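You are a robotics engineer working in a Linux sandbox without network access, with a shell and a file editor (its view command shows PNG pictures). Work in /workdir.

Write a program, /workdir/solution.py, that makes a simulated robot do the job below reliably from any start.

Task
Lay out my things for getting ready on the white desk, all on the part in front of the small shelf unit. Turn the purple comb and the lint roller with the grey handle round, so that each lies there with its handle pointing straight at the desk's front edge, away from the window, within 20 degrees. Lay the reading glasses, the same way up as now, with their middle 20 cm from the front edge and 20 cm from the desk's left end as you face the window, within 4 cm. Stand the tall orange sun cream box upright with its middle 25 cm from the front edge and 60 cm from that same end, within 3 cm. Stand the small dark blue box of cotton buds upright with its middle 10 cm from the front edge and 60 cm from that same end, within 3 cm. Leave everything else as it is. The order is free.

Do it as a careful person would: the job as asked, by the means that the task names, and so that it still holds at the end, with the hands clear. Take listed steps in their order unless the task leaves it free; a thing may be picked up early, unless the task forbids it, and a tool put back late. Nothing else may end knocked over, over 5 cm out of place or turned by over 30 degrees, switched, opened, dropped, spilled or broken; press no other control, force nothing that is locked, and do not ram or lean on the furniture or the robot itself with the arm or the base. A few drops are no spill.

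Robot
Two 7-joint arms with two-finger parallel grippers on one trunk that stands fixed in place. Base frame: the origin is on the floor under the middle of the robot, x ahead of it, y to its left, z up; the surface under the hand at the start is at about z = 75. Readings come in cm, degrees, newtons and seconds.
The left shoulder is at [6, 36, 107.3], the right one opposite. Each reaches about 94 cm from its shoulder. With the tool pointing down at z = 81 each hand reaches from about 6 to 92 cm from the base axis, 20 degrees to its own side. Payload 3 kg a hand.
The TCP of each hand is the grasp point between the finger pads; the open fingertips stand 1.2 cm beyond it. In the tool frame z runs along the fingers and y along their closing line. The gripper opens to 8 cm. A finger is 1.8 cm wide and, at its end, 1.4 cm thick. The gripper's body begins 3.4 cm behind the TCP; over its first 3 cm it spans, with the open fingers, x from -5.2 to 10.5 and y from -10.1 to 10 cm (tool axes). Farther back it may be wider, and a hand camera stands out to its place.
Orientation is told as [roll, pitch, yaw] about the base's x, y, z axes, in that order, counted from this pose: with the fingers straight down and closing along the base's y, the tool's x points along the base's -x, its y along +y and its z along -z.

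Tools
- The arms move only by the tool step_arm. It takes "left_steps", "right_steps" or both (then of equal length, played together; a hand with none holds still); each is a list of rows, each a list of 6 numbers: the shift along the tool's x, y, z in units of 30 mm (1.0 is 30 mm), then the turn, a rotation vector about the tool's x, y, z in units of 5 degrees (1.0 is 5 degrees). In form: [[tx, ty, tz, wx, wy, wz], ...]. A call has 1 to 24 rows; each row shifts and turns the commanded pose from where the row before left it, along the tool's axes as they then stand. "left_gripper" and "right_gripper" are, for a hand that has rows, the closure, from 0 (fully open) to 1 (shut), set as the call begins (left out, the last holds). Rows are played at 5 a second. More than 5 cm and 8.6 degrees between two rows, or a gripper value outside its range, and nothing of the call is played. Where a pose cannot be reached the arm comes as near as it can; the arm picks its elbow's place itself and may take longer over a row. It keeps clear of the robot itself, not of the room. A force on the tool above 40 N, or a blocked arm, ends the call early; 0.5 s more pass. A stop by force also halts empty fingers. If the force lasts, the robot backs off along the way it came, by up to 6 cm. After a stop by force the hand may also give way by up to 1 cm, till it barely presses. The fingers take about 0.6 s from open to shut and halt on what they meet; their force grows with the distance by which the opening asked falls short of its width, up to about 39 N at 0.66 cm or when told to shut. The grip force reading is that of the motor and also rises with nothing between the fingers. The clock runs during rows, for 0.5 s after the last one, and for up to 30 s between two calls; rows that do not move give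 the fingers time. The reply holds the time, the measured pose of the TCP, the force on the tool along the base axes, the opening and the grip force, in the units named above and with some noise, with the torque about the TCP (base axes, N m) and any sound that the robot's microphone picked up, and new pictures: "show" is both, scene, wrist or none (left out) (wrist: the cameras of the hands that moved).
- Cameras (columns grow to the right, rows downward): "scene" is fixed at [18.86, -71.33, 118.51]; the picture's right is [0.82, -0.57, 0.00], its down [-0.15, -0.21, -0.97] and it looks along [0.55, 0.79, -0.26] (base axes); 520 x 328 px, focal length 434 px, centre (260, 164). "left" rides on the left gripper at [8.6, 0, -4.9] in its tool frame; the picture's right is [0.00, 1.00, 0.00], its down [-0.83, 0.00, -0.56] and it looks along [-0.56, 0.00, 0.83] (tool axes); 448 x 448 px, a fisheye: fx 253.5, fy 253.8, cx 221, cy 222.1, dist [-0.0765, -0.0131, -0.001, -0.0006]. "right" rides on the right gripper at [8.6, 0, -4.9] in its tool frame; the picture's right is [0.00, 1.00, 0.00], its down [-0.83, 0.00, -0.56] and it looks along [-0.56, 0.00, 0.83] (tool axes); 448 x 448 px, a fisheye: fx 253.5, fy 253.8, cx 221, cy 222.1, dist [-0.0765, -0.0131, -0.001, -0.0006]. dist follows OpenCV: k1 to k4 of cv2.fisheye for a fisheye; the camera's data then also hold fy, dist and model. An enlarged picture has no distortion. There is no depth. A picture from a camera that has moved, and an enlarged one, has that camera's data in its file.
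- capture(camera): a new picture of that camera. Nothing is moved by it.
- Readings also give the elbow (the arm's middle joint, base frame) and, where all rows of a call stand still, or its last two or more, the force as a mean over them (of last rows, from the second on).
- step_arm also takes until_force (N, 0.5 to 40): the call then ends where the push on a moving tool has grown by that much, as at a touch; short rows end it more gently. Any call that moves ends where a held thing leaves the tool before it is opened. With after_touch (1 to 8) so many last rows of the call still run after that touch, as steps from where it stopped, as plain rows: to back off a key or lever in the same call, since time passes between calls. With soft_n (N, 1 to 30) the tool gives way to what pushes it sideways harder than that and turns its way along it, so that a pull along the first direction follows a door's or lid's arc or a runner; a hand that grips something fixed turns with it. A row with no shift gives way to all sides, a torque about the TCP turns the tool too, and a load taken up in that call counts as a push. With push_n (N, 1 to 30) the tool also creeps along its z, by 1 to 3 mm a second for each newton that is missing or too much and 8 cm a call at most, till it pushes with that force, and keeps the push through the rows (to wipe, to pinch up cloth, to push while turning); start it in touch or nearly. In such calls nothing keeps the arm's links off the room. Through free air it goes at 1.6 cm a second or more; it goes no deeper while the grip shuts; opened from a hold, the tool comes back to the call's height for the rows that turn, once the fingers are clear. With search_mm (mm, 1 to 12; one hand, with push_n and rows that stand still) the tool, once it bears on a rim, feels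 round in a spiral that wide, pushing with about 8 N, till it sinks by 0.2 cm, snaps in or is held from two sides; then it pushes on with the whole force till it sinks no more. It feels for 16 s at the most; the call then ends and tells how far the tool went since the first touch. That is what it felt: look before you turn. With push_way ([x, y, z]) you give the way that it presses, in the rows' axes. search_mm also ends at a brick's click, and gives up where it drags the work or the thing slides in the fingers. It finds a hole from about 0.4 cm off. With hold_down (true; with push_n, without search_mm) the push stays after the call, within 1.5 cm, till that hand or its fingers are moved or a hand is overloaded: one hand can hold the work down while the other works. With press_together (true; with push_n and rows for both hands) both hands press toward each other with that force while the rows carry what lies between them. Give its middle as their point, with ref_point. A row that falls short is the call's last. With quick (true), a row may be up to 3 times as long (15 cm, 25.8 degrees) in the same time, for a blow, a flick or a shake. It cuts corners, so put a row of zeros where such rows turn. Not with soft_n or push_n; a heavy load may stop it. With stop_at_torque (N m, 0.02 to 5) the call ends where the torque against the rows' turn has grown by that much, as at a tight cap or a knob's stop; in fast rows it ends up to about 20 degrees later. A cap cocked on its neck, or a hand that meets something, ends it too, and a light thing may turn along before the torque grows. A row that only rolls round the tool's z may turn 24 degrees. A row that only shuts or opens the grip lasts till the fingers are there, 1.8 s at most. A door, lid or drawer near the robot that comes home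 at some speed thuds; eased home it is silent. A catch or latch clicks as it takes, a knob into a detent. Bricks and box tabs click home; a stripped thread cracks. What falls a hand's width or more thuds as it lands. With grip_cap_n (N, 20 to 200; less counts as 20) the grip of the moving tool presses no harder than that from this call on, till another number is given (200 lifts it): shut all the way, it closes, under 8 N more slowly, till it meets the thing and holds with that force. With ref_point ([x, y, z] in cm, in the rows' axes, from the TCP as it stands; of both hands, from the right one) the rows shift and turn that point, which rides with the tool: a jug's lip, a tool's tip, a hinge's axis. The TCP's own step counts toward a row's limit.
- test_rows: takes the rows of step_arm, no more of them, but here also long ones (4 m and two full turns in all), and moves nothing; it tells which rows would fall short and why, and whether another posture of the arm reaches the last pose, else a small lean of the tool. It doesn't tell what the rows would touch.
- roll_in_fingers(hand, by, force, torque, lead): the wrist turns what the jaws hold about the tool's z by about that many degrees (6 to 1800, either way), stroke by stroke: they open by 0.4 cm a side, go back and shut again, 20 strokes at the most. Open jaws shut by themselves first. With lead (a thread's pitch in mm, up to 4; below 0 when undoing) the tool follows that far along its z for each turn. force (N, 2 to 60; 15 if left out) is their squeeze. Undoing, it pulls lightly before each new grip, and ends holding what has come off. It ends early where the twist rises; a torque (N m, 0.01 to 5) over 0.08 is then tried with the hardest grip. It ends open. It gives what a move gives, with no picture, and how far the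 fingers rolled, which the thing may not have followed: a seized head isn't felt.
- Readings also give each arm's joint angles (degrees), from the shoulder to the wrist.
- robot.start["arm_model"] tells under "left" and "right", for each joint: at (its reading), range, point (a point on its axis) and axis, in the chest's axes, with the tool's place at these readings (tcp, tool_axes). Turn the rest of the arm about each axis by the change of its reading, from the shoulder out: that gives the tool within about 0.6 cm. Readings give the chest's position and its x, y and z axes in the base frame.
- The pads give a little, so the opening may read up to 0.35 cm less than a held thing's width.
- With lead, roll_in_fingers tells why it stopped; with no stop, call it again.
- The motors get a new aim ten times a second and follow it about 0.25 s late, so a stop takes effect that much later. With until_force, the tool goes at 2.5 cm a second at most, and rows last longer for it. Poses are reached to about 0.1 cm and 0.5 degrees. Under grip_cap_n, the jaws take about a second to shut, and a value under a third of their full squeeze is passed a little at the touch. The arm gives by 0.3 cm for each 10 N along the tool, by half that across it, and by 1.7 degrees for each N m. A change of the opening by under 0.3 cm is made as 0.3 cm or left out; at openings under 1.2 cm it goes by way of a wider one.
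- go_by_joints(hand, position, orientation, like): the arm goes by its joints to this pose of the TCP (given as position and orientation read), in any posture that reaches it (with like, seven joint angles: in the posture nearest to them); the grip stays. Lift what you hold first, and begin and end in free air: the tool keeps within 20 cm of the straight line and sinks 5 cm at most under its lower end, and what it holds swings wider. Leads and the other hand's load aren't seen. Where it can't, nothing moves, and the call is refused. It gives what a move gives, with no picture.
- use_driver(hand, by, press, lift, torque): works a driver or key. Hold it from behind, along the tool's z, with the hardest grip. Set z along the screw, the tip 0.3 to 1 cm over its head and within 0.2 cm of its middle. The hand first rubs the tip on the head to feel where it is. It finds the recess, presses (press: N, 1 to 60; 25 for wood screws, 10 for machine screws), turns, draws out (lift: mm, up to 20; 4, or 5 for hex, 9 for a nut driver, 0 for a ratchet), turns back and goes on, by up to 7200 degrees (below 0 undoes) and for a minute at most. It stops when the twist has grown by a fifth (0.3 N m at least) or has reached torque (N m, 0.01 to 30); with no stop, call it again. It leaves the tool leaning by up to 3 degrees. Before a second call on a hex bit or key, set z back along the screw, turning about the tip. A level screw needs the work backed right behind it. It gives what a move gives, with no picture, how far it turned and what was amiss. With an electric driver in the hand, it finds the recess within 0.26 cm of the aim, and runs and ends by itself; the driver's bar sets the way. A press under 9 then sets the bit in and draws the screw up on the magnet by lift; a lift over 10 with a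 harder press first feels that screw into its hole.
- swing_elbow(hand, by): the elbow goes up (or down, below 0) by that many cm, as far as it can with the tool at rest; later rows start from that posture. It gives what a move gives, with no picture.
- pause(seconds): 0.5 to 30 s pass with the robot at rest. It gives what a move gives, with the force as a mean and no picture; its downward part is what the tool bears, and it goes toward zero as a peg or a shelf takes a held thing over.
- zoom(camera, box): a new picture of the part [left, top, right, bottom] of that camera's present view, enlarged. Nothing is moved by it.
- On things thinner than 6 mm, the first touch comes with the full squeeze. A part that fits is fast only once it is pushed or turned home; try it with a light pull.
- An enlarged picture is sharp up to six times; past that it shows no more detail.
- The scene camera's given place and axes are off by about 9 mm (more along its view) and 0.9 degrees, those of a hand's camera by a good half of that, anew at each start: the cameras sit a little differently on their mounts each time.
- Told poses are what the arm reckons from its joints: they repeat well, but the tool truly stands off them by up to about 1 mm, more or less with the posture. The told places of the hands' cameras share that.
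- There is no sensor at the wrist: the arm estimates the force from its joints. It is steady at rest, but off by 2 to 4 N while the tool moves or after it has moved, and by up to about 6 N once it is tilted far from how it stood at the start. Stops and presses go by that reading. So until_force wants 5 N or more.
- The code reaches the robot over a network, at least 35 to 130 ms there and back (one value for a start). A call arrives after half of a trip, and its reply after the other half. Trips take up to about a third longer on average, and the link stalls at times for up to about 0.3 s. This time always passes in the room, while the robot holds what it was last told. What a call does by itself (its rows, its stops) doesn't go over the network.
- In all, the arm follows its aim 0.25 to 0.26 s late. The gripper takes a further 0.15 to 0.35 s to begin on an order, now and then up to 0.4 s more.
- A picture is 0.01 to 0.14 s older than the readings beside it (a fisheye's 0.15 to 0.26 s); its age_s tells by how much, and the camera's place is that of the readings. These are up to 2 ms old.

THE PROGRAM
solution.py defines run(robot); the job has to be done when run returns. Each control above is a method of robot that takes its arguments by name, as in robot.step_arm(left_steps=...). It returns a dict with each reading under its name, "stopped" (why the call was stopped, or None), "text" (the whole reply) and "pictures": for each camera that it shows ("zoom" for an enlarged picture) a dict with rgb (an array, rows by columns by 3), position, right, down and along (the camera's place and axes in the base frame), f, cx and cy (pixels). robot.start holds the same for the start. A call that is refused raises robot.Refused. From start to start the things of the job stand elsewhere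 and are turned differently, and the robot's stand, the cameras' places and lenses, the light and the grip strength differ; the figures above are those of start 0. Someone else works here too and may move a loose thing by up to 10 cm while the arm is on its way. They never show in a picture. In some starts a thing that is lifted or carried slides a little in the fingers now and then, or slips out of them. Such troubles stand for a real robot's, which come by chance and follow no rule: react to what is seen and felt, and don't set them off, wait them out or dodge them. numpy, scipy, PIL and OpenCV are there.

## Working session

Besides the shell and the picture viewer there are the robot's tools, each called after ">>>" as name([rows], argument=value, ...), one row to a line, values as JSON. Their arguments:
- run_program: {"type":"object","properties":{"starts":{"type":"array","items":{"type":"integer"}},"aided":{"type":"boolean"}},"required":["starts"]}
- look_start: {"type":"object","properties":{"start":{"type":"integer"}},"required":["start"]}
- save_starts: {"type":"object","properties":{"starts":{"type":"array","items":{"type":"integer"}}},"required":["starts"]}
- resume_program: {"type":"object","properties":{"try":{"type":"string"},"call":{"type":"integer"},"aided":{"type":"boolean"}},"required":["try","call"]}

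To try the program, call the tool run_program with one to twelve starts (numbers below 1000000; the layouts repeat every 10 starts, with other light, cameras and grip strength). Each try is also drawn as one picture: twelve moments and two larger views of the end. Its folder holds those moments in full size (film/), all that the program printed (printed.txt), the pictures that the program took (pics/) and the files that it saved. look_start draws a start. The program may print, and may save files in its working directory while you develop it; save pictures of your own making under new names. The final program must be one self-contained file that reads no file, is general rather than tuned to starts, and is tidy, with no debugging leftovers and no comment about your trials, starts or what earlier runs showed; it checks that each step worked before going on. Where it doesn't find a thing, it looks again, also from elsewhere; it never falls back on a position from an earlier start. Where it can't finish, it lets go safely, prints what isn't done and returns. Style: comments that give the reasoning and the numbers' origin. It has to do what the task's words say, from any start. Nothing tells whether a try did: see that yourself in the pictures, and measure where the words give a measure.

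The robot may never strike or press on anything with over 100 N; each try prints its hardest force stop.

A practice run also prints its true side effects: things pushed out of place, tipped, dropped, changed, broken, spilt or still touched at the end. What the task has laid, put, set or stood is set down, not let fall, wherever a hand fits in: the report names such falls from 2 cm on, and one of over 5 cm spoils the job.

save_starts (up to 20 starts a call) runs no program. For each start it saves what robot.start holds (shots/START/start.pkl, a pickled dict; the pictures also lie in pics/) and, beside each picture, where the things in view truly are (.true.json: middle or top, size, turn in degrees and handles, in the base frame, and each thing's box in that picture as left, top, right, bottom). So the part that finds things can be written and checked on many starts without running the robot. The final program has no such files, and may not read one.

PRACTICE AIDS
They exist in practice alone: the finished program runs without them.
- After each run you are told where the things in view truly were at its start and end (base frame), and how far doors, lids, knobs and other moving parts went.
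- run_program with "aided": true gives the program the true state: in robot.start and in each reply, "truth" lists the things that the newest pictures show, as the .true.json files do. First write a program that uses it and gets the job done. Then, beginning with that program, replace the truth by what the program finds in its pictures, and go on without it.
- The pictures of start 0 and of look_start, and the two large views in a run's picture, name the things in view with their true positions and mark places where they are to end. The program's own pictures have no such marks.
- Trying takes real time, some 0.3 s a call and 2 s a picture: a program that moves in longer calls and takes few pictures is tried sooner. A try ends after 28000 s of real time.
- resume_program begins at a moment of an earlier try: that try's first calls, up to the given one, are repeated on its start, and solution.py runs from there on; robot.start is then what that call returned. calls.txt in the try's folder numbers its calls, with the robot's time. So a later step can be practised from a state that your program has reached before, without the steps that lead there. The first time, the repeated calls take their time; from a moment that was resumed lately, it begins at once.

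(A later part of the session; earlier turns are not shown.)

```bash
cd /workdir; cat src/60_things.py
```

```text
# ----------------------------------------------------------------------------
# The five things: how to find them, how to take them and where they belong.  A
# thing's frame sits in its middle, x along its length or width, z up as it
# should stand.
# ----------------------------------------------------------------------------

SAME = np.eye(3)
OVER = turn(X, 180)
# How far a first guess may be off along and about the base's axes: for a thing on a level top, and for any other.
ON_A_TOP, ANY_WAY = (0.8, 0.8, 0, 0, 0, 4), (1, 1, 1, 8, 8, 6)


@dataclass
class Grasp:
    held: np.ndarray       # the tool in the thing's frame, once the pads have squared the thing
    width: float           # of the thing between the pads
    opening: float         # of the fingers on the way in
    standoff: np.ndarray   # from the grasp back to where the hand takes a close look (base frame)
    cost: float = 0.0
    skew: float = 0.0      # the hand comes in turned by this much about the thing's z
    tight: bool = False    # its way in and out is known to fit, closer than the shelf's rough blocks allow
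    funnel: tuple = ()     # shifts from the grasp that the way in passes through (the thing's axes)

    def tool(self, at):
        """Where the fingers shut on a thing that lies at this pose."""
        return at @ pose(self.held[:3, 3], turn(Z, self.skew) @ self.held[:3, :3])


def tip_depth(tilt):
    """How far the lowest corner of the fingertips lies under the TCP."""
    return FINGERTIP * np.cos(np.radians(tilt)) + FINGER_WIDTH / 2 * abs(np.sin(np.radians(tilt)))


class Thing:
    force = 20              # the gentlest grip there is
    spot, tolerance = None, 0.0   # (u, v) that the task names
    colour = None
    restings = (SAME,)      # the ways it can lie on a level top
    symmetries = (SAME,)    # turns that leave its outline as it is
    shelf = None            # (u span, v span, z) of the top that it stands on at first
    looks = (1.0,)          # parts of the standoff from which it is looked at on the way in
    may_lean = False        # whether its outline is clear enough to tell that it has fallen aslant on something
    least, sure = 0.6, 0.88  # ratings: below the first it is not seen, above the second no other fit can be better

    def __init__(self, name, size, desk):
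        self.name, self.size, self.desk = name, np.array(size, float), desk
        self.hull = corners(self.size)  # the points that it can rest on
        self.pose = None      # where it is, or None if that has to be looked for
        self.last = None      # where it was last seen or held
        self.view = None      # that showed it there
        self.done = False
        self.fallen = False   # it has left the fingers without being set down
        self.way_up_known = True
        self.failed_grasps = []

    # Shape

    def blocks(self, at=None):
        at = self.pose if at is None else at
        return [] if at is None else [(at, self.size)]

    def balls(self):
        """The thing as balls in its own frame, for keeping it clear while it is carried."""
        steps = [np.linspace(-side / 2, side / 2, 2 + int(side / 3)) for side in self.size]
        return balls_at(grid(*steps), 0.0)

    def on_desk(self):
        return place(self.pose, self.hull)[:, 2].min() < DESK_Z + 1.5

    def upright(self):
        return self.pose[2, 2] > 0.9

    def displacement(self, poses, start):
        """For each of the poses, how far its corners are on average from where they were at `start`."""
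        tips = np.column_stack([corners(self.size), np.ones(8)])
        return np.linalg.norm((poses - start) @ tips.T, axis=1).mean(1)

    def leans(self, at):
        """Whether at this pose it rests on something other than the desk or its place on the shelf."""
        feet = np.sort(place(at, self.hull)[:, 2])[:4]
        return self.may_lean and not any(np.allclose(feet, top, atol=0.01) for top in (DESK_Z, self.shelf[2]))

    def oddness(self, at):
        """What comes off the rating of a leaning pose, which always fits a little better; more if it cannot be."""
        if not self.leans(at):
            return 0.0
        u, _, z = self.desk.measures(place(at, self.hull)).T
        sunk = (self.shelf[2] if at[2, 3] > self.shelf[2] else DESK_Z) - z.min()
        afloat = z.min() - DESK_Z if u.max() < SHELF_FRONT - 1 else 0.0
        return 0.05 + 0.1 * max(0.0, sunk - 0.7, afloat - 1.2)

    def rise(self):
        """How far it has to go straight up before it is free to move sideways."""
        return 0.0

    def resting(self, u, v, axes, top=DESK_Z):
        return pose(self.desk.at(u, v, top - (self.hull @ axes[2]).min()), axes)

    # Finding

    def likely(self, view, places):
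        """Which places are worth trying: those next to some of its colour."""
        near = places[:, None] + grid((-1, 0, 1), (-1, 0, 1), (0,))
        return view.sample(view.cue(self.colour), near).max(1) > 0.06

    def seeds(self, view):
        """Stacks of poses to try: each way of lying, all over the desk and its place on the shelf."""
        tops = [((-1, SHELF_FRONT + 3), (0, DESK_WIDTH + 8), DESK_Z, 1.3, self.restings)]
        if self.shelf:
            tops.append((*self.shelf, 0.8, self.restings if self.fallen else (SAME,)))
        for us, vs, top, step, restings in tops:
            for axes in restings:
                height = self.resting(0, 0, axes, top)[2, 3]
                places = self.desk.at(*grid(np.arange(*us, step), np.arange(*vs, step), (height,)).T)
                places = places[view.sees(places) & self.likely(view, places)]
                if len(places):
                    yield spread_over(places, axes, np.arange(0, 180 if len(self.symmetries) > 1 else 360, 10))

    def rate(self, views):
        return lambda poses, gap: rating([self.evidence(view, poses, gap) for view in views], doubt=0.3)

    def find(self, views, leniency=0.0):
        """Its pose as the views show it, or None: first where it is thought to be, then anywhere."""
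        rate = self.rate(views)

        def rate_near(poses, gap):  # where a view leaves a direction open, the earlier find stands
            return rate(poses, gap) - 0.05 * self.displacement(poses, self.pose) ** 2

        fits = []
        if self.pose is not None:
            found = refine(rate_near, self.pose, ANY_WAY if self.leans(self.pose) else ON_A_TOP, (0.6, 0.3, 0.15))[1]
            fits.append((rate(found[None], 0.15)[0] + 0.08, found))  # most of the time nobody has moved it
        if not fits or fits[0][0] < self.sure or self.fallen:
            for seeds in self.seeds(views[-1]):
                rough = [refine(rate, seed, ON_A_TOP, (0.5, 0.3), rounds=1)
                         for seed in best_seeds(rate, seeds, COARSE, 20, 1.5, 15)]
                rough.sort(key=lambda fit: -fit[0])
                for _, seed in rough[:3]:
                    fits.append(refine(rate, seed, ON_A_TOP, (0.5, 0.3, 0.15)))
                    if self.fallen and self.may_lean:
                        fits.append(refine(rate, seed, ANY_WAY, (0.6, 0.4, 0.25, 0.15)))
        rated, found = max(((rated - self.oddness(at), at) for rated, at in fits), key=lambda fit: fit[0],
                           default=(0.0, None))
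        return found if rated >= self.least - leniency else None

    def seen_at(self, found):
        """Take note of a find.  Of like-looking poses it is the one that its corners reach soonest."""
        if found is not None:
            if self.last is not None:
                alike = np.array([found @ pose(axes=axes) for axes in self.symmetries])
                found = alike[np.argmin(self.displacement(alike, self.last))]
                # From under a hand's width nothing lands the other way up without being seen to have toppled.
                if abs(found[2, 2] - self.last[2, 2]) > 0.5 or self.last[2, 3] - found[2, 3] > 10:
                    self.lose_track()
            self.last = found
        self.pose = found

    def on_desk_before(self):
        return self.last[2, 3] < DESK_Z + 9

    def lose_track(self):
        """It has tumbled, so which way up it lies has to be seen anew."""
        self.fallen, self.way_up_known = True, False

    def read(self, view):
        """Take note of which way up it lies; an outline seen from aslant tells that by itself."""
        self.way_up_known = True

    # Where it belongs

    def miss(self):
        return np.linalg.norm(self.desk.measures(self.pose[:3, 3])[:2] - self.spot)

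    def laid_out(self, others):
        # A third of the task's tolerance is left for errors in finding the desk's edges.
        return self.on_desk() and self.upright() and self.miss() < self.tolerance * 2 / 3

    def elbow_room(self):
        """Balls that comb and roller have to keep out of until this thing is laid out."""
        return balls_at(self.desk.at(*self.spot), self.size[0] / 2 + (2.0 if self.size[0] > 10 else 3.5))

    def goals(self, others):
        """(cost, pose) at the named spot; the heading is free, square to the desk preferred."""
        square = self.desk.azimuth + 90 * np.round(wrap(heading(self.pose[:3, 0]) - self.desk.azimuth) / 90)
        return [(abs(swing) / (20 if self.upright() else 90), self.resting(*self.spot, turn(Z, square + swing)))
                for swing in (0, 20, -20, 45, -45, 65, -65, 90, -90, 180, 135, -135)]

    def attitudes(self):
        """How it is to rest at a stopover: on the side that it lies on now."""
        ways = [axes @ like for axes in self.restings for like in self.symmetries]
        return [max(ways, key=lambda axes: axes[2] @ self.pose[2, :3])]

    def stopovers(self):
        """(cost, pose) in the open, from where a new grasp may reach a goal."""
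        places = ((13, 46), (13, 54), (13, 38), (8.5, 59), (13, 28), (13, 18))
        return [(rank, self.resting(u, v, turn(Z, self.desk.azimuth + swing) @ axes))
                for rank, (u, v) in enumerate(places) for swing in range(0, 360, 45) for axes in self.attitudes()]

    def presses(self):
        """Shut fingertips just over its top, in the middle or near a rim, from above or from the front."""
        spots = []
        for at, size in self.blocks():
            inside = (np.abs(at[2, :3]) < 0.7) * np.floor(np.divide(size, 2) - 1.1).clip(0)
            top = place(at, corners(size))[:, 2].max()
            spots += [(*spot[:2], top) for spot in place(at, np.unique(grid(*[(-1, 0, 1)] * 3) * inside, axis=0))]
        options = []
        for spot, tilt, swing, flipped in itertools.product(spots, (0, 20, 38), (0, 35, -35, 70, -70), (0, 1)):
            axes = tool_axes(self.desk.azimuth + swing, tilt, flipped)
            tool = pose(spot + (0.6 + tip_depth(tilt)) * Z - FINGERTIP * axes[:, 2] * (1, 1, 0), axes)
            cost = np.linalg.norm((spot - self.pose[:3, 3])[:2]) + tilt / 12 + abs(swing) / 35
            options.append(Grasp(inverse(self.pose) @ tool, 0.0, 0.0, 3 * Z - 8 * axes[:, 2], cost))
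        return options


class HandledThing(Thing):
    """Lies on the desk with its handle along +x and is to point that at the front edge."""

    lanes = ()  # v of its places, the best first; they leave the three named spots free
    middle_u = 16.0  # of the free strip of desk
    looks = (1.0, 0.65)

    def lose_track(self):
        """Either way up will do."""

    def laid_out(self, others):
        outline = self.desk.measures(place(self.pose, corners(self.size)))
        inside = (outline[:, :2] > 2.5).all() and (outline[:, :2] < (SHELF_FRONT - 1, DESK_WIDTH - 3)).all()
        aim = abs(wrap(heading(self.pose[:3, 0]) - self.desk.azimuth - 180))
        return inside and aim < 12 and self.leaves_room(self.pose, others, -1.5)

    def leaves_room(self, at, others, margin):
        """Whether the hand still gets at the things that are yet to be laid out, and at their spots."""
        wanted = [thing.elbow_room() for thing in others if not thing.done]
        return all(clearance(balls, self.blocks(at)) > margin for balls in wanted if balls is not None)

    def face(self):
        return SAME if self.upright() else OVER

    def goals(self, others):
        axes = turn(Z, self.desk.azimuth + 180) @ self.face()
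        places = [(3.0 * rank + nearer, self.resting(self.middle_u - nearer, v, axes))
                  for rank, v in enumerate(self.lanes) for nearer in (0, 2.5)]  # for an arm at the end of its reach
        return [(cost, at) for cost, at in places if self.leaves_room(at, others, 0.8)]

    def grasps_at(self, points, height, width, opening):
        """From above across the handle; leaning along the handle only where reach calls for it.

        `height` is that of the fingertips' lowest corner over the thing's middle.
        """
        options, face = [], self.face()
        for (rank, point), tilt, flipped in itertools.product(enumerate(points), (0, 12, -12, 22, -22), (0, 1)):
            held = pose((*point, 0) + face @ Z * (height + tip_depth(tilt)), face @ tool_axes(0, tilt, flipped))
            options.append(Grasp(held, width, opening, 13.5 * Z, 2 * rank + abs(tilt) / 2))
        return options


class Comb(HandledThing):
    colour, restings = "purple", (SAME, OVER)
    lanes = (31.0, 29.5, 33.0, 51.5, 69.0, 72.0, 8.0, 37.0, 41.0, 46.0)
    evidence = staticmethod(comb_evidence)

    def __init__(self, desk):
        super().__init__("purple comb", (14.0, 2.4, 0.4), desk)

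    def grasps(self):
        # 4 mm thin: the fingertips have to be down on the desk.
        return self.grasps_at([(2.2, 0.55), (4.5, 0.55)], 0.1 - self.size[2] / 2, 1.2, 4.0)

    def elbow_room(self):
        return None if self.pose is None else place_balls(self.grasps()[0].tool(self.pose), hand_balls(4.0))


class Roller(HandledThing):
    force = 200  # held behind its weight, it needs the full grip
    # At the right end it is not under the way of the boxes, and the side table keeps it from rolling off.
    lanes, middle_u = (71.5, 71.0, 46.0, 48.5, 43.0, 40.0, 37.0, 34.0, 6.5), 17.3
    least, sure = 0.52, 0.78
    evidence = staticmethod(roller_evidence)

    def __init__(self, desk):
        super().__init__("lint roller", (2 * ROLLER_TIP, 2 * ROLL_RADIUS, 2 * ROLL_RADIUS), desk)

    def blocks(self, at=None):
        at = self.pose if at is None else at
        if at is None:
            return []
        return [(at @ pose((np.mean(ROLL_ENDS), 0, 0)), (np.ptp(ROLL_ENDS), *self.size[1:])),
                (at @ pose(((ROLL_ENDS[1] + ROLLER_TIP) / 2, 0, 0)), (ROLLER_TIP - ROLL_ENDS[1], 2.8, 2.8))]

    def likely(self, view, places):
        return True

    def grasps(self):
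        # By the handle, close to the roll, with its axis in the groove that runs across the pads.
        options = self.grasps_at([(1.6, 0), (4.0, 0)], -0.7, 2.3, 5.5)
        return [grasp for grasp in options if clearance(place_balls(grasp.tool(self.pose), HAND), self.blocks()) > 0.3]

    def elbow_room(self):
        return None if self.pose is None else place_balls(self.grasps()[0].tool(self.pose), hand_balls(5.5))


class Glasses(Thing):
    spot, tolerance = (20.0, 20.0), 4.0
    restings = (SAME, turn(X, 92), turn(X, -100), turn(X, -145))  # on its rims, lenses, temples or brow
    shelf = ((SHELF_FRONT - 1, 41), (23, 37), 102.45)  # the compact on the chest of drawers
    least, sure = 0.4, 0.55
    evidence = staticmethod(glasses_evidence)

    def __init__(self, desk):
        super().__init__("reading glasses", (13.0, 2.3, 2.9), desk)
        self.hull = np.vstack([GLASSES_WIRES[0] + 0.13 * way for way in (Y, -Y, Z, -Z)])

    def likely(self, view, places):
        """Next to something dark; the bridge is 1 cm off the middle."""
        across = np.arange(-1.5, 1.6, 0.3)
        near = places[:, None] + np.vstack([grid(across, (-1, 0, 1), (0,)), grid((-1, 0, 1), across, (0,))])
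        shade = view.sample(view.cue("lightness"), near)
        return np.median(shade, 1) - shade.min(1) > 0.3

    def grasps(self):
        """From above.  Upright they are taken at the bridge, else by one lens, to be handed over."""
        if self.upright():
            return self.top_grasps(0.0, (0, 180), (0, 12, -12))
        options = []
        lying = turn(Z, -heading(self.pose[:3, 0])) @ self.pose[:3, :3]
        for end, tilt, flipped in itertools.product((1, -1), (0, 10, 20), (0, 1)):
            axes = tool_axes(90 + 90 * end, tilt, flipped)  # leaning toward that end, out of the other hand's way
            point = lying @ (3.4 * end, -0.7, 0) + 0.4 * Z  # across that lens's rim
            point[2] = max(point[2], DESK_Z + 0.1 + tip_depth(tilt) - self.pose[2, 3])
            width = np.ptp(self.hull[np.abs(self.hull[:, 0] - 3.4 * end) < 0.9] @ lying[1])
            held = pose(lying.T @ point, lying.T @ axes)
            options.append(Grasp(held, width, 5.5, 11 * Z, abs(tilt - 10) / 4))
        return options

    def top_grasps(self, along, ways, skews):
        """Pinching the front against the folded temples, `along` from the bridge.

        Tilting along the frame gives reach; beyond 33 degrees the hand's body meets the frame.
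        """
        options = []
        for tilt, way, skew, flipped in itertools.product((0, 12, 20, 26, 32), ways, skews, (0, 1)):
            held = pose((along, 0, self.size[2] / 2 - 1.0), tool_axes(way, tilt, flipped))
            back = np.sin(np.radians(tilt)) * -11 * turn(Z, way) @ X + (9.5 - tilt / 9) * Z
            if tilt or not (way == ways[0] and skew):
                options.append(Grasp(held, 2.0, 5.0, self.pose[:3, :3] @ back, tilt / 5 + abs(skew) / 2, skew))
        return options

    def takeovers(self):
        """Grasps for a second hand: at one lens, leaning away from the hand at the other."""
        options = self.top_grasps(-1.8, (0,), (0,)) + self.top_grasps(1.8, (180,), (0,))
        return sorted((grasp for grasp in options if abs(grasp.held[0, 2]) > 0.3), key=lambda grasp: grasp.cost)

    def attitudes(self):
        return [SAME]


class Box(Thing):
    force, tolerance = 30, 3.0
    restings = (SAME, turn(X, 90), turn(Y, 90))
    symmetries = (SAME, OVER, turn(Y, 180), turn(Z, 180))
    shelf = ((SHELF_FRONT + 2, 45), (36, 55), 90.4)  # the floor of the tray
    TRAY_RIM = 95.0
    clear_height = TRAY_RIM + 1.9  # for its foot, to come out of the tray
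    may_lean = True
    least, sure = 0.65, 0.85
    lettering = ()  # (half its width, z) of lines of print on the front, -y, whose mirror places are blank

    def __init__(self, name, size, spot, desk):
        super().__init__(name, size, desk)
        self.spot, self.edges = spot, box_edges(self.size)
        us, vs, floor = self.shelf  # it starts upright, its print toward the front
        self.last = self.resting(np.mean(us), np.mean(vs), turn(Z, desk.azimuth - 90), floor)

    def seeds(self, view):
        """Fallen, it may also be perched on what else is in the tray, or lean over the rim."""
        yield from super().seeds(view)
        places = self.desk.at(*grid(np.arange(29, 42, 1.3), np.arange(37, 54, 1.3), np.arange(95, 103, 1.5)).T)
        places = places[view.sees(places) & self.likely(view, places)]
        if self.fallen and len(places):
            swings = self.desk.azimuth - 90 + np.array([-20, 0, 20])
            yield np.vstack([spread_over(places, turn(X, lean), swings) for lean in range(-30, 91, 15)])

    def evidence(self, view, poses, gap):
        in_tray = poses[:, 2, 3:] > self.shelf[2]
        return box_evidence(view, poses, gap, self.edges, self.colour, self.TRAY_RIM * in_tray)

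    def in_hand(self, view, held):
        """The pads leave it three ways to move: along the tool's x and z, and about its y."""
        def rate(tools, gap):
            return rating([box_evidence(view, tools @ inverse(held), gap, self.edges, self.colour, 0)])

        rated, tool = refine(rate, view.tool, (0.7, 0.05, 0.7, 0, 4, 0), (0.6, 0.3, 0.15), view.tool[:3, :3])
        # The fit itself may be off by 0.7 cm and 6 degrees; only what goes beyond that is a sure slide.
        slide = farness(tool, view.tool, 0.7, 6)
        if rated < self.sure or slide < 1:
            return held
        return held @ inverse(part_way(view.tool, tool, 1 - 1 / slide)) @ view.tool

    def read(self, view):
        """Tell top from foot by the print, if the view shows the front."""
        def ink(at):
            lines = [place(at, grid(np.arange(-half, half, 0.1), (-self.size[1] / 2,), (z - 0.2, z, z + 0.2)))
                     for half, z in self.lettering]
            points = np.vstack(lines).reshape(-1, 3, 3)
            if not view.sees(points).all():
                return np.nan
            return np.median(np.abs(np.diff(view.sample(view.cue("lightness"), points[::2]), axis=0)), 0).max()

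        for axes in self.symmetries:
            at = self.pose @ pose(axes=axes)
            if unit(view.origin - at[:3, 3]) @ -at[:3, 1] > 0.35:
                if ink(at) > max(0.015, 2 * ink(at @ pose(axes=turn(Y, 180)))):
                    self.pose, self.last, self.way_up_known = at, at, True
                    return

    def laid_out(self, others):
        return self.way_up_known and super().laid_out(others)

    def goals(self, others):
        if self.pose[2, 2] < -0.9:  # on its head: no one grasp turns it by half a turn
            return []
        if self.upright() and not self.way_up_known:  # turn it to bring the other faces into view
            return [(0, self.resting(*self.spot, turn(Z, swing) @ self.pose[:3, :3])) for swing in (70, -70, 110, -110)]
        return super().goals(others)

    def attitudes(self):
        return [turn(X, 90), turn(X, -90)] if self.pose[2, 2] < -0.9 else super().attitudes()

    def rise(self):
        u, _, z = self.desk.measures(place(self.pose, self.hull)).T
        return 0.0 if self.on_desk() or u.max() < SHELF_FRONT else self.clear_height - z.min()

    def grasps(self):
        """Across any level side, at either end or in the middle, from above or aslant."""
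        if self.upright() and not self.on_desk():
            return self.tray_grasps()
        options = []
        slants = [(tilt, 0) for tilt in (0, 25, 38, 45, 52, 65, 90, 115, 128, 135, 142, 155, 180)] + [(90, 1), (90, -1)]
        for way, (tilt, end), flipped in itertools.product((0, 90, 180, 270), slants, (0, 1)):
            axes = tool_axes(way, tilt, flipped)
            fingers = self.pose[:3, :3] @ axes
            if abs(fingers[2, 1]) > 0.3 or fingers[2, 2] > -0.5 or (tilt % 180 == 0 and way >= 180):
                continue
            # 2.6 cm in from the nearest corner keeps the hand's body, 3.4 cm behind the TCP, off the box.
            # The fingertips stop 2 mm short of the far faces, since it may rest on either.
            inward, half = np.sign(axes[:, 2].round(3)), self.size / 2
            tips = FINGERTIP * np.abs(axes[:, 2]) + FINGER_WIDTH / 2 * np.abs(axes[:, 0])
            point = inward * np.minimum(np.maximum(2.6 * np.abs(axes[:, 2]), 1.1) - half, half - 0.2 - tips)
            point[2] += end * (half[2] - 1.2)
            held, width = pose(point, axes), np.abs(axes[:, 1]) @ self.size
            if clearance(place_balls(held, HAND), [(pose(), self.size)]) > 0.4:
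                options.append(Grasp(held, width, min(FULL_OPENING, width + 2.6), 7 * Z - 6 * fingers[:, 2],
                                     width / 4 + abs(point[2]) / 4))
        return options


class TallBox(Box):
    colour = "orange"
    lettering = ((1.0, 5.3), (1.3, 0.75))  # "SUN" and "SPF 30"
    clear_height = 99.2  # over the blue box, should that still be there
    looks = (1.0, 0.6)

    def __init__(self, desk):
        super().__init__("orange sun cream box", (4.2, 2.8, 14.2), (25.0, 60.0), desk)

    def tray_grasps(self):
        """By its narrow sides near the top, from the front and above, the camera on top."""
        options = []
        for cost, tilt in ((0, 50), (0.5, 55), (1.5, 60), (3, 65)):
            held = pose((0, -0.4, self.size[2] / 2 - 1.3), tool_axes(90, tilt, True))
            standoff = -8 * self.pose[:3, :3] @ held[:3, 2]
            options.append(Grasp(held, self.size[0], 6.4, standoff, cost, tight=True))
        return options


class WideBox(Box):
    colour = "blue"
    lettering = ((0.8, -1.9),)  # "100"
    looks = (1.0, 0.6)

    def __init__(self, desk):
        super().__init__("blue box of cotton buds", (7.2, 2.6, 7.8), (10.0, 60.0), desk)

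    def tray_grasps(self):
        """By its narrow sides, level from the front: the chest beside it is taller than the box.

        The skew keeps the hand's body off the chest; it moves the fingertips to the left, hence the 0.09.
        It also lets the right fingertip lead by 8 mm.  There are only 3 mm to spare on either side,
        so each finger in turn is given the other's share as it passes the front corner.
        """
        held = pose((0.09, -self.size[1] / 2 - 0.05, self.size[2] / 2 - 1.0), tool_axes(90, 86, True))
        funnel = ((0.25, -2.6, 0), (0.25, -1.5, 0), (-0.25, -1.2, 0), (-0.25, -0.5, 0))
        return [Grasp(held, self.size[0], FULL_OPENING, -6 * self.pose[:3, 1], skew=6, tight=True, funnel=funnel)]
```

```bash
cd /workdir; cat src/70_plan.py src/75_eyes.py
```

```text
# ----------------------------------------------------------------------------
# Choosing an arm, a grasp, a place and the postures in between.
# ----------------------------------------------------------------------------

HOVER = 3.0  # a thing is this far over the desk before it is lowered by touch


@dataclass
class Plan:
    cost: float
    arm: Arm
    grasp: Grasp
    goal: np.ndarray    # the thing's pose at its place
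    ready: np.ndarray   # posture at the grasp's standoff
    grip: np.ndarray    # posture at the grasp
    carry: list         # postures from the lifted thing to the hover over its place
    then: object = None  # the other hand's plan, if the thing is handed over at the hover

    @property
    def drags(self):
        return self.grasp.width == 0


def steps_through(marks):
    return [step for first, second in zip(marks, marks[1:])
            if max(apart(first, second)) > 0.01 for step in between(first, second, 4, 15)]


def lift_way(thing, grasp):
    """Tool poses that free the thing: straight up, and away from the shelf toward the front."""
    way = [shifted(grasp.tool(thing.pose), max(thing.rise(), HOVER) * Z)]
    beyond = thing.desk.measures(place(thing.pose, corners(thing.size)))[:, 0].max() - (SHELF_FRONT - 4)
    if beyond > 1:
        way.append(shifted(way[0], -beyond * thing.desk.inward))
    return way


def carry_ways(start, lowered):
    """(cost, tool poses) from a lifted grasp to the hover over its place: low ways first."""
    hover = shifted(lowered, HOVER * Z)
    swing = Rotation.from_matrix(hover[:3, :3] @ start[:3, :3].T).as_rotvec(degrees=True)
    for (rank, height), other_way in itertools.product(enumerate((0, 4, 9, 15, 21)), (0, 1)):
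        end = shifted(hover, height * Z)
        begin = shifted(start, max(0.0, end[2, 3] - start[2, 3]) * Z)
        marks = [start, begin, end, hover]
        if other_way:  # the wrist may have room only for the longer turn
            if np.linalg.norm(swing) < 100:
                continue
            halfway = turn(swing, 0.5) @ turn(unit(swing), 180) @ start[:3, :3]
            marks.insert(2, pose((begin[:3, 3] + end[:3, 3]) / 2, halfway))
        yield 1.5 * rank + other_way, steps_through(marks) or [hover]


def retreat_from(tool):
    """Back along the fingers until they are off the thing, then up."""
    back = shifted(tool, -5 * tool[:3, 2])
    return [back, shifted(back, 6 * Z)]


def strain(mover, thing, arm, ways):
    """For each way, a cost for coming near joint limits; prohibitive if a posture is not safe."""
    spare = arm.spare(ways).min(1)
    gaps = mover.gaps(arm, ways[:, ::2].reshape(-1, 7), thing, hand=False, alone=True)
    safe = (spare > 4) & (gaps.reshape(len(ways), -1).min(1) > 1.0)
    return np.where(safe, np.maximum(0, 18 - spare) ** 2 / 25, np.inf)


def plan_transfer(mover, thing, grasps, goals, arms):
    """The cheapest way to bring a thing to one of the goals, all of it checked for reach and room."""
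    obstacles, neighbours = mover.obstacles(thing), mover.neighbours(thing)

    def room(tools, balls, blocks=obstacles):
        return clearance(place_balls(np.array(tools), balls), blocks).min()

    def lets_go_freely(goal, grasp):
        leaving = [goal @ grasp.held] + retreat_from(goal @ grasp.held)
        return room(leaving, hand_balls(grasp.opening)) > 0.05 and room(leaving, HAND) > 0.7

    goals = sorted((goal for goal in goals if room([goal[1]], thing.balls(), neighbours) > 1.0), key=lambda goal: goal[0])
    best = None
    limit = np.inf
    for grasp in sorted(grasps, key=lambda grasp: grasp.cost):
        if grasp.cost + 3 >= limit:  # 3: about the least that travel and posture add
            break
        tool = grasp.tool(thing.pose)
        way_in = between(tool, shifted(tool, grasp.standoff), 4, 15)
        lifts = lift_way(thing, grasp)
        if room([tool] + way_in + lifts, hand_balls(grasp.opening), neighbours if grasp.tight else obstacles) < 0.05:
            continue
        free_goals = [(cost, goal) for cost, goal in goals if lets_go_freely(goal, grasp)]
        loaded = np.vstack([hand_balls(grasp.width), place_balls(inverse(grasp.held), thing.balls())])
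        need = np.clip(room(lifts[-1:], loaded) - 0.1, 0.3, 1.5)  # it may start close to a neighbour
        for arm in arms if free_goals else ():
            joints = arm.joints[None] if len(arm.load) else arm.postures(tool)
            if not len(joints):
                continue
            coming, comes = arm.follow(joints, way_in)
            rising, rises = arm.follow(joints, steps_through([tool] + lifts))
            pick = strain(mover, thing, arm, np.concatenate([joints[:, None], coming, rising], 1))
            pick += grasp.cost + np.linalg.norm(coming[:, -1] - arm.joints, axis=1) * 0.7
            pick += 5 * sum(side == arm.side and farness(held, grasp.held, 1, 5) < 1
                            for side, held in thing.failed_grasps)
            keep = [i for i in np.argsort(pick) if comes[i] and rises[i] and pick[i] < limit][:6]
            for goal_cost, goal in free_goals if keep else ():
                lowered = goal @ grasp.held
                ways = (way for way in carry_ways(lifts[-1], lowered) if room(way[1], loaded) >= need)
                for way_cost, way in itertools.islice(ways, 2 * arm.within_reach(lowered)):
                    if pick[keep[0]] + goal_cost + way_cost >= limit:
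                        break
                    carrying, carries = arm.follow(rising[keep, -1], way, relax=3)
                    ending, ends = arm.follow(carrying[:, -1], [lowered] + retreat_from(lowered))
                    cost = strain(mover, thing, arm, np.concatenate([carrying, ending], 1))
                    cost += pick[keep] + goal_cost + way_cost
                    cost[~(carries & ends)] = np.inf
                    i = int(np.argmin(cost))
                    if cost[i] < limit:
                        limit = cost[i]
                        best = Plan(limit, arm, grasp, goal, coming[keep[i], -1], joints[keep[i]], list(carrying[i]))
    return best


def meetings(mover, thing, giver, held, taker, taken):
    """Poses of the thing in the air that suit two hands, the best first: low, over the desk, near both."""
    rng = np.random.default_rng(4)
    places = mover.desk.at(*grid((14, 6, -4), (22, 39, 54, 68), DESK_Z + np.array([10, 15, 21])).T)
    poses = np.tile(np.eye(4), (4000, 1, 1))
    poses[:, :3, 3] = rng.choice(places, len(poses))
    poses[:, :3, :3] = Rotation.from_quat(rng.normal(size=(len(poses), 4))).as_matrix()
    u, _, z = mover.desk.measures(poses[:, :3, 3]).T
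    cost = (z - DESK_Z) / 25 + np.maximum(0, 10 - u) / 15
    for arm, tools in ((giver, poses @ held), (taker, poses @ taken)):
        outward = tools[:, :3, 3] - arm.shoulder
        cost += np.maximum(0, np.linalg.norm(outward, axis=1) - 70) / 20
        cost -= (tools[:, :3, 2] * unit(unit(outward) - 0.4 * Z)).sum(1)
        cost[clearance(place_balls(tools, HAND), mover.obstacles(thing)) < 4] = np.inf
    order = np.argsort(cost)
    return poses[order[np.isfinite(cost[order])][:12]]


def plan_handover(mover, thing, goals):
    """A plan for one hand to lift the thing and for the other to take it over by a new grasp."""
    trial = copy.copy(thing)
    stage = copy.copy(mover)
    stage.things = [other for other in mover.things if other is not thing]
    for taken, taker in itertools.product(thing.takeovers(), mover.arms):
        giver = mover.other(taker)
        grasps = [grasp for grasp in sorted(thing.grasps(), key=lambda grasp: grasp.cost)
                  if grasp.held[0, 3] * taken.held[0, 3] < 0 and workable(mover, thing, giver, thing.pose, grasp)]
        reached = [goal for goal in goals if grasps and workable(mover, thing, taker, goal[1], taken)]
        for grasp in grasps[:3] if reached else ():
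            for meeting in meetings(mover, thing, giver, grasp.held, taker, taken.held):
                if not workable(mover, thing, taker, meeting, taken):
                    continue
                first = plan_transfer(mover, thing, [grasp], [(0, shifted(meeting, -HOVER * Z))], [giver])
                if first is None:
                    continue
                trial.pose = meeting
                taken.standoff = -9 * meeting[:3, :3] @ taken.held[:3, 2]
                first.then = plan_transfer(stage, trial, [taken], reached, [taker])
                if first.then and arms_apart(giver, first.carry[-1], taker, [first.then.ready, first.then.grip]):
                    return first
    return None


def workable(mover, thing, arm, at, grasp):
    """A quick test, before any planning: whether the arm can hold the thing so at that pose."""
    tool = grasp.tool(at)
    if clearance(place_balls(tool, hand_balls(grasp.opening)), mover.obstacles(thing)) < 0.05:
        return False
    return bool((arm.spare(arm.postures(tool, 16)) > 6).any())


def arms_apart(arm, joints, partner, partner_joints):
    """Whether two arms keep clear of each other; their hands do so by the choice of grasps."""
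    mine, theirs = arm.shape(joints), partner.shape(np.array(partner_joints))
    pairs = [(np.concatenate(mine[:2], 1), np.concatenate(theirs, 1)), (mine[2], np.concatenate(theirs[:2], 1))]
    return min(ball_gaps(first, second).min() for first, second in pairs) > 3


def plan_drag(mover, thing):
    """A plan to press on a thing that no grasp gets at, and to draw it over the desk into the open."""
    hindrances, obstacles = mover.neighbours(thing) + mover.desk.blocks(SHELF_UNIT), mover.obstacles(thing)
    balls = place_balls(thing.pose, thing.balls())
    hands = np.array([place_balls(grasp.tool(thing.pose), hand_balls(grasp.opening)) for grasp in thing.grasps()])
    if not len(hands):
        return None

    def openness(shift):
        """The share of its grasps that would have room."""
        return np.clip(clearance(hands + (*shift, 0), hindrances) / 2, 0, 1).mean()

    ways = []
    for swing, length in itertools.product(range(0, 360, 30), (6, 10, 14, 18)):
        shift = length * turn(Z, swing) @ mover.desk.inward
        gaps = clearance(balls + np.linspace(0, 1, 10)[:, None, None] * (*shift, 0), hindrances)
        u, v, _ = mover.desk.measures(balls[:, :3] + shift).T
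        gain = openness(shift) - openness(0 * shift)
        if min(u.min(), v.min(), DESK_WIDTH - v.max()) > 2 and gaps.min() > min(1, gaps[0] - 0.1) and gain > 0.1:
            ways.append((length / 40 - gain, shift))
    presses = sorted(thing.presses(), key=lambda press: press.cost)
    for (_, shift), press in itertools.product(sorted(ways, key=lambda way: way[0])[:6], presses):
        tool = press.tool(thing.pose)
        end = shifted(tool, shift)
        way = steps_through([shifted(tool, press.standoff), tool, end, shifted(end, press.standoff)])
        if clearance(place_balls(np.array(way) - pose((0, 0, 0.6), 0 * SAME), hand_balls(0)), obstacles).min() < 0.1:
            continue
        for arm in sorted(mover.arms, key=lambda arm: np.linalg.norm(arm.shoulder - tool[:3, 3])):
            joints = arm.postures(shifted(tool, press.standoff))
            if len(joints):
                passed, through = arm.follow(joints, way)
                cost = np.where(through, strain(mover, thing, arm, passed), np.inf)
                if cost.min() < np.inf:
                    return Plan(cost.min(), arm, press, shifted(thing.pose, shift), joints[np.argmin(cost)], None, [])
    return None


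def plan_move(mover, thing, goals):
    if not goals:
        return None
    if isinstance(thing, Glasses) and not thing.upright():
        # No grasp that a flat frame offers could stand it up: a finger would be underneath.
        return plan_handover(mover, thing, goals)
    return plan_transfer(mover, thing, thing.grasps(), goals, mover.arms)


def plan_for(mover, thing):
    """The next move for a thing: to its place, or to where a second move gets it there, or into the open."""
    others = [other for other in mover.things if other is not thing]
    plan = plan_move(mover, thing, thing.goals(others))
    if plan:
        return plan
    stopovers, trial, stage = thing.stopovers(), copy.copy(thing), copy.copy(mover)
    stage.things = others
    while plan := plan_move(mover, thing, stopovers):
        trial.pose = (plan.then or plan).goal
        tips_it = trial.pose[2, :3] @ thing.pose[2, :3] < 0.5  # which is a gain in any case
        if tips_it or plan_move(stage, trial, trial.goals(others)):
            return plan
        # What fails is mostly the wrist's turn, so the same heading is not tried at another place.
        stopovers = [(cost, at) for cost, at in stopovers if apart(at, trial.pose)[1] > 1]
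    plan = plan_drag(mover, thing) if thing.on_desk() else None
    if plan is None:
        raise NoWay("there is no way to take it and put it down")
    return plan


# ----------------------------------------------------------------------------
# Looking.  Only the hands' cameras are used: they get close, and their places
# can be corrected by the fingers that they see.
# ----------------------------------------------------------------------------

# Where to look from, as (u, v, z) of the camera and of its target.  Aimed toward
# the shelf, the camera has its fingers before the shelf and not before the desk.
DESK_LOOKOUTS = [((6, 39, 121), (24, 39, 75)), ((4, 34, 120), (14, 36, 75)), ((6, 22, 108), (24, 24, 75)),
                 ((6, 58, 108), (24, 58, 75)), ((-4, 40, 102), (32, 40, 78))]
SHELF_LOOKOUTS = [((19, 37, 119), (38, 37, 101)), ((14, 36, 117), (36, 36, 100)), ((18, 50, 118), (38, 38, 100))]
GOOD_CALIBRATION = 0.68  # the fingers' lines rate over this when they are truly found


class Eyes:
    def __init__(self, link, mover):
        self.link, self.mover = link, mover
        self.start_pictures = link.robot.start["pictures"]
        self.calibration = {arm.side: 0.0 for arm in mover.arms}
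        self.start_views = [self.calibrated(self.start_pictures[arm.side], arm) for arm in mover.arms]

    def calibrated(self, picture, arm):
        """The view of a whole picture; until the camera's place is well known it is measured anew in each."""
        if self.calibration[arm.side] < GOOD_CALIBRATION and arm.opening > 3 and not len(arm.load):
            known, arm.camera_shift = arm.camera_shift, None
            rated, shift = camera_shift(View(picture, arm))
            arm.camera_shift = shift if rated > self.calibration[arm.side] else known
            self.calibration[arm.side] = max(rated, self.calibration[arm.side])
        return View(picture, arm)

    def picture(self, arm, subject=None):
        """A picture from the hand at rest; enlarged on the subject's points if they are small in it."""
        self.link.call("pause", seconds=0.5)  # a picture may be 0.26 s old
        if subject is not None:
            whole = View(self.start_pictures[arm.side])
            whole.frame = arm.tool @ CAMERA_MOUNT
            pixels = whole.project(subject)
            half = max(np.ptp(pixels, axis=0).max() / 2, 40)  # 40: as far as enlarging stays sharp
            middle = (pixels.min(0) + pixels.max(0)) / 2
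            # A larger box would show no more detail, and the fisheye's rim enlarges badly.
            if half < 110 and np.abs(middle - whole.centre).max() + half < 195:
                box = [int(round(edge)) for edge in (*(middle - half), *(middle + half))]
                return View(self.link.call("zoom", camera=arm.side, box=box)["pictures"]["zoom"], arm)
        return self.calibrated(self.link.call("capture", camera=arm.side)["pictures"][arm.side], arm)

    def look_from(self, camera, target):
        """Bring a hand's camera to a place, looking at a target; gives that arm or None."""
        ahead = unit(unit(target - camera) * (1, 1, 0) + 0.2 * unit(target * (1, 1, 0)))
        rolls = [turn(Z, swing) @ ahead + 0.5 * Z for swing in (0, 40, -40)]
        # The nearer arm first; one that is out already counts as 25 cm nearer.
        arms = sorted(self.mover.arms, key=lambda arm: np.linalg.norm(arm.shoulder - camera) + 25 * arm.at_home())
        return self.mover.take_up([(arm, tool_looking(camera, target, way * roll))
                                   for way in (1, -1) for roll in rolls for arm in arms])

    def lookouts(self, places):
        """Takes a camera to each of these lookouts in turn, and yields its arm."""
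        for camera, target in places:
            arm = self.look_from(self.mover.desk.at(*camera), self.mover.desk.at(*target))
            if arm:
                yield arm

    def find_desk(self):
        """Find the desk from where the hands start, looking round if need be; gives an overview of it."""
        views = list(self.start_views)
        for azimuth in (None, 0, 35, -35, 65):
            if azimuth is not None:
                arm = self.look_from(turn(Z, azimuth) @ (42, 0, 130), turn(Z, azimuth) @ (62, 0, DESK_Z))
                views += [self.picture(arm)] if arm else []
            desk, ratings = find_desk(views)
            if ratings[:3].mean() < 0.55:  # true outlines rate 0.7 and more
                continue
            self.mover.desk = desk
            for arm in itertools.islice(self.lookouts(DESK_LOOKOUTS), 1):
                views.append(self.picture(arm))
                desk, ratings = find_desk(views)
                # The overview has to bear it out, with a good part of each edge.
                if ratings[:3].min() > 0.25 and farness(desk.frame, self.mover.desk.frame, 5, 8) < 1:
                    self.mover.desk = desk
                    return views[-1]
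        raise Setback("the desk was not found")

    def sight(self, thing, arm, wide=None, leniency=0.0):
        """A view from where this hand is and the thing's pose in it: close up where it is expected, else anywhere."""
        def close_up():
            view = self.picture(arm, place(thing.pose, corners(thing.size + 5)))
            return view, thing.find([view])

        view, found = close_up() if thing.pose is not None else (wide, None)
        if found is None:
            if view is None or view.lens is None:
                view = wide or self.picture(arm)
            found = thing.find([view], leniency)
            if found is not None and np.linalg.norm(view.origin - found[:3, 3]) > 22:
                thing.pose = found
                view, found = close_up()
        return view, found

    def spot(self, thing, arm, wide=None):
        """Look for a thing from where this hand is and take note of it; gives whether it was found."""
        thing.view, found = self.sight(thing, arm, wide)
        thing.seen_at(found)
        return found is not None

    def locate(self, thing):
        """Look for a thing from one lookout after the other until there is no doubt; else the best find stands."""
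        places, finds = DESK_LOOKOUTS, []
        if thing.shelf:
            before = 3 if thing.fallen or (thing.last is not None and thing.on_desk_before()) else 0
            places = places[:before] + SHELF_LOOKOUTS + places[before:]
        for arm in self.lookouts(places):
            view, found = self.sight(thing, arm, leniency=0.12)  # thin edges fade in a whole picture from afar
            thing.pose = None
            if found is not None:
                finds.append((thing.rate([view])(found[None], 0.15)[0] - thing.oddness(found), view, found))
                if finds[-1][0] > thing.sure:
                    break
        if not finds:
            raise NoWay("it is nowhere to be seen")
        _, thing.view, found = max(finds, key=lambda find: find[0])
        thing.seen_at(found)

    def examine(self, thing):
        """See which way up a thing has landed, from aslant before its two long sides."""
        views = [thing.view]
        level = thing.pose[:3, 1 if abs(thing.pose[2, 1]) < 0.7 else 2]  # its front and back, unless those face up
        sides = sorted((way * unit(level * (1, 1, 0)) for way in (1, -1)), key=lambda side: side @ thing.desk.inward)
        flat_box = isinstance(thing, Box) and abs(thing.pose[2, 1]) > 0.9  # only the upper face can be read
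        for side in sides:
            for swing, slope in itertools.product((0, 30, -30, 52, -52), (70,) if flat_box else (32, 48)):
                sight = turn(Z, swing) @ side * np.cos(np.radians(slope)) + Z * np.sin(np.radians(slope))
                arm = self.look_from(thing.pose[:3, 3] + 27 * sight, thing.pose[:3, 3])
                if arm:
                    views.append(self.picture(arm, place(thing.pose, corners(thing.size + 4))))
                    found = thing.find(views)
                    thing.seen_at(thing.pose if found is None else found)
                    thing.read(views[-1])
                    break
            if thing.way_up_known or (views[1:] and flat_box):
                return
```

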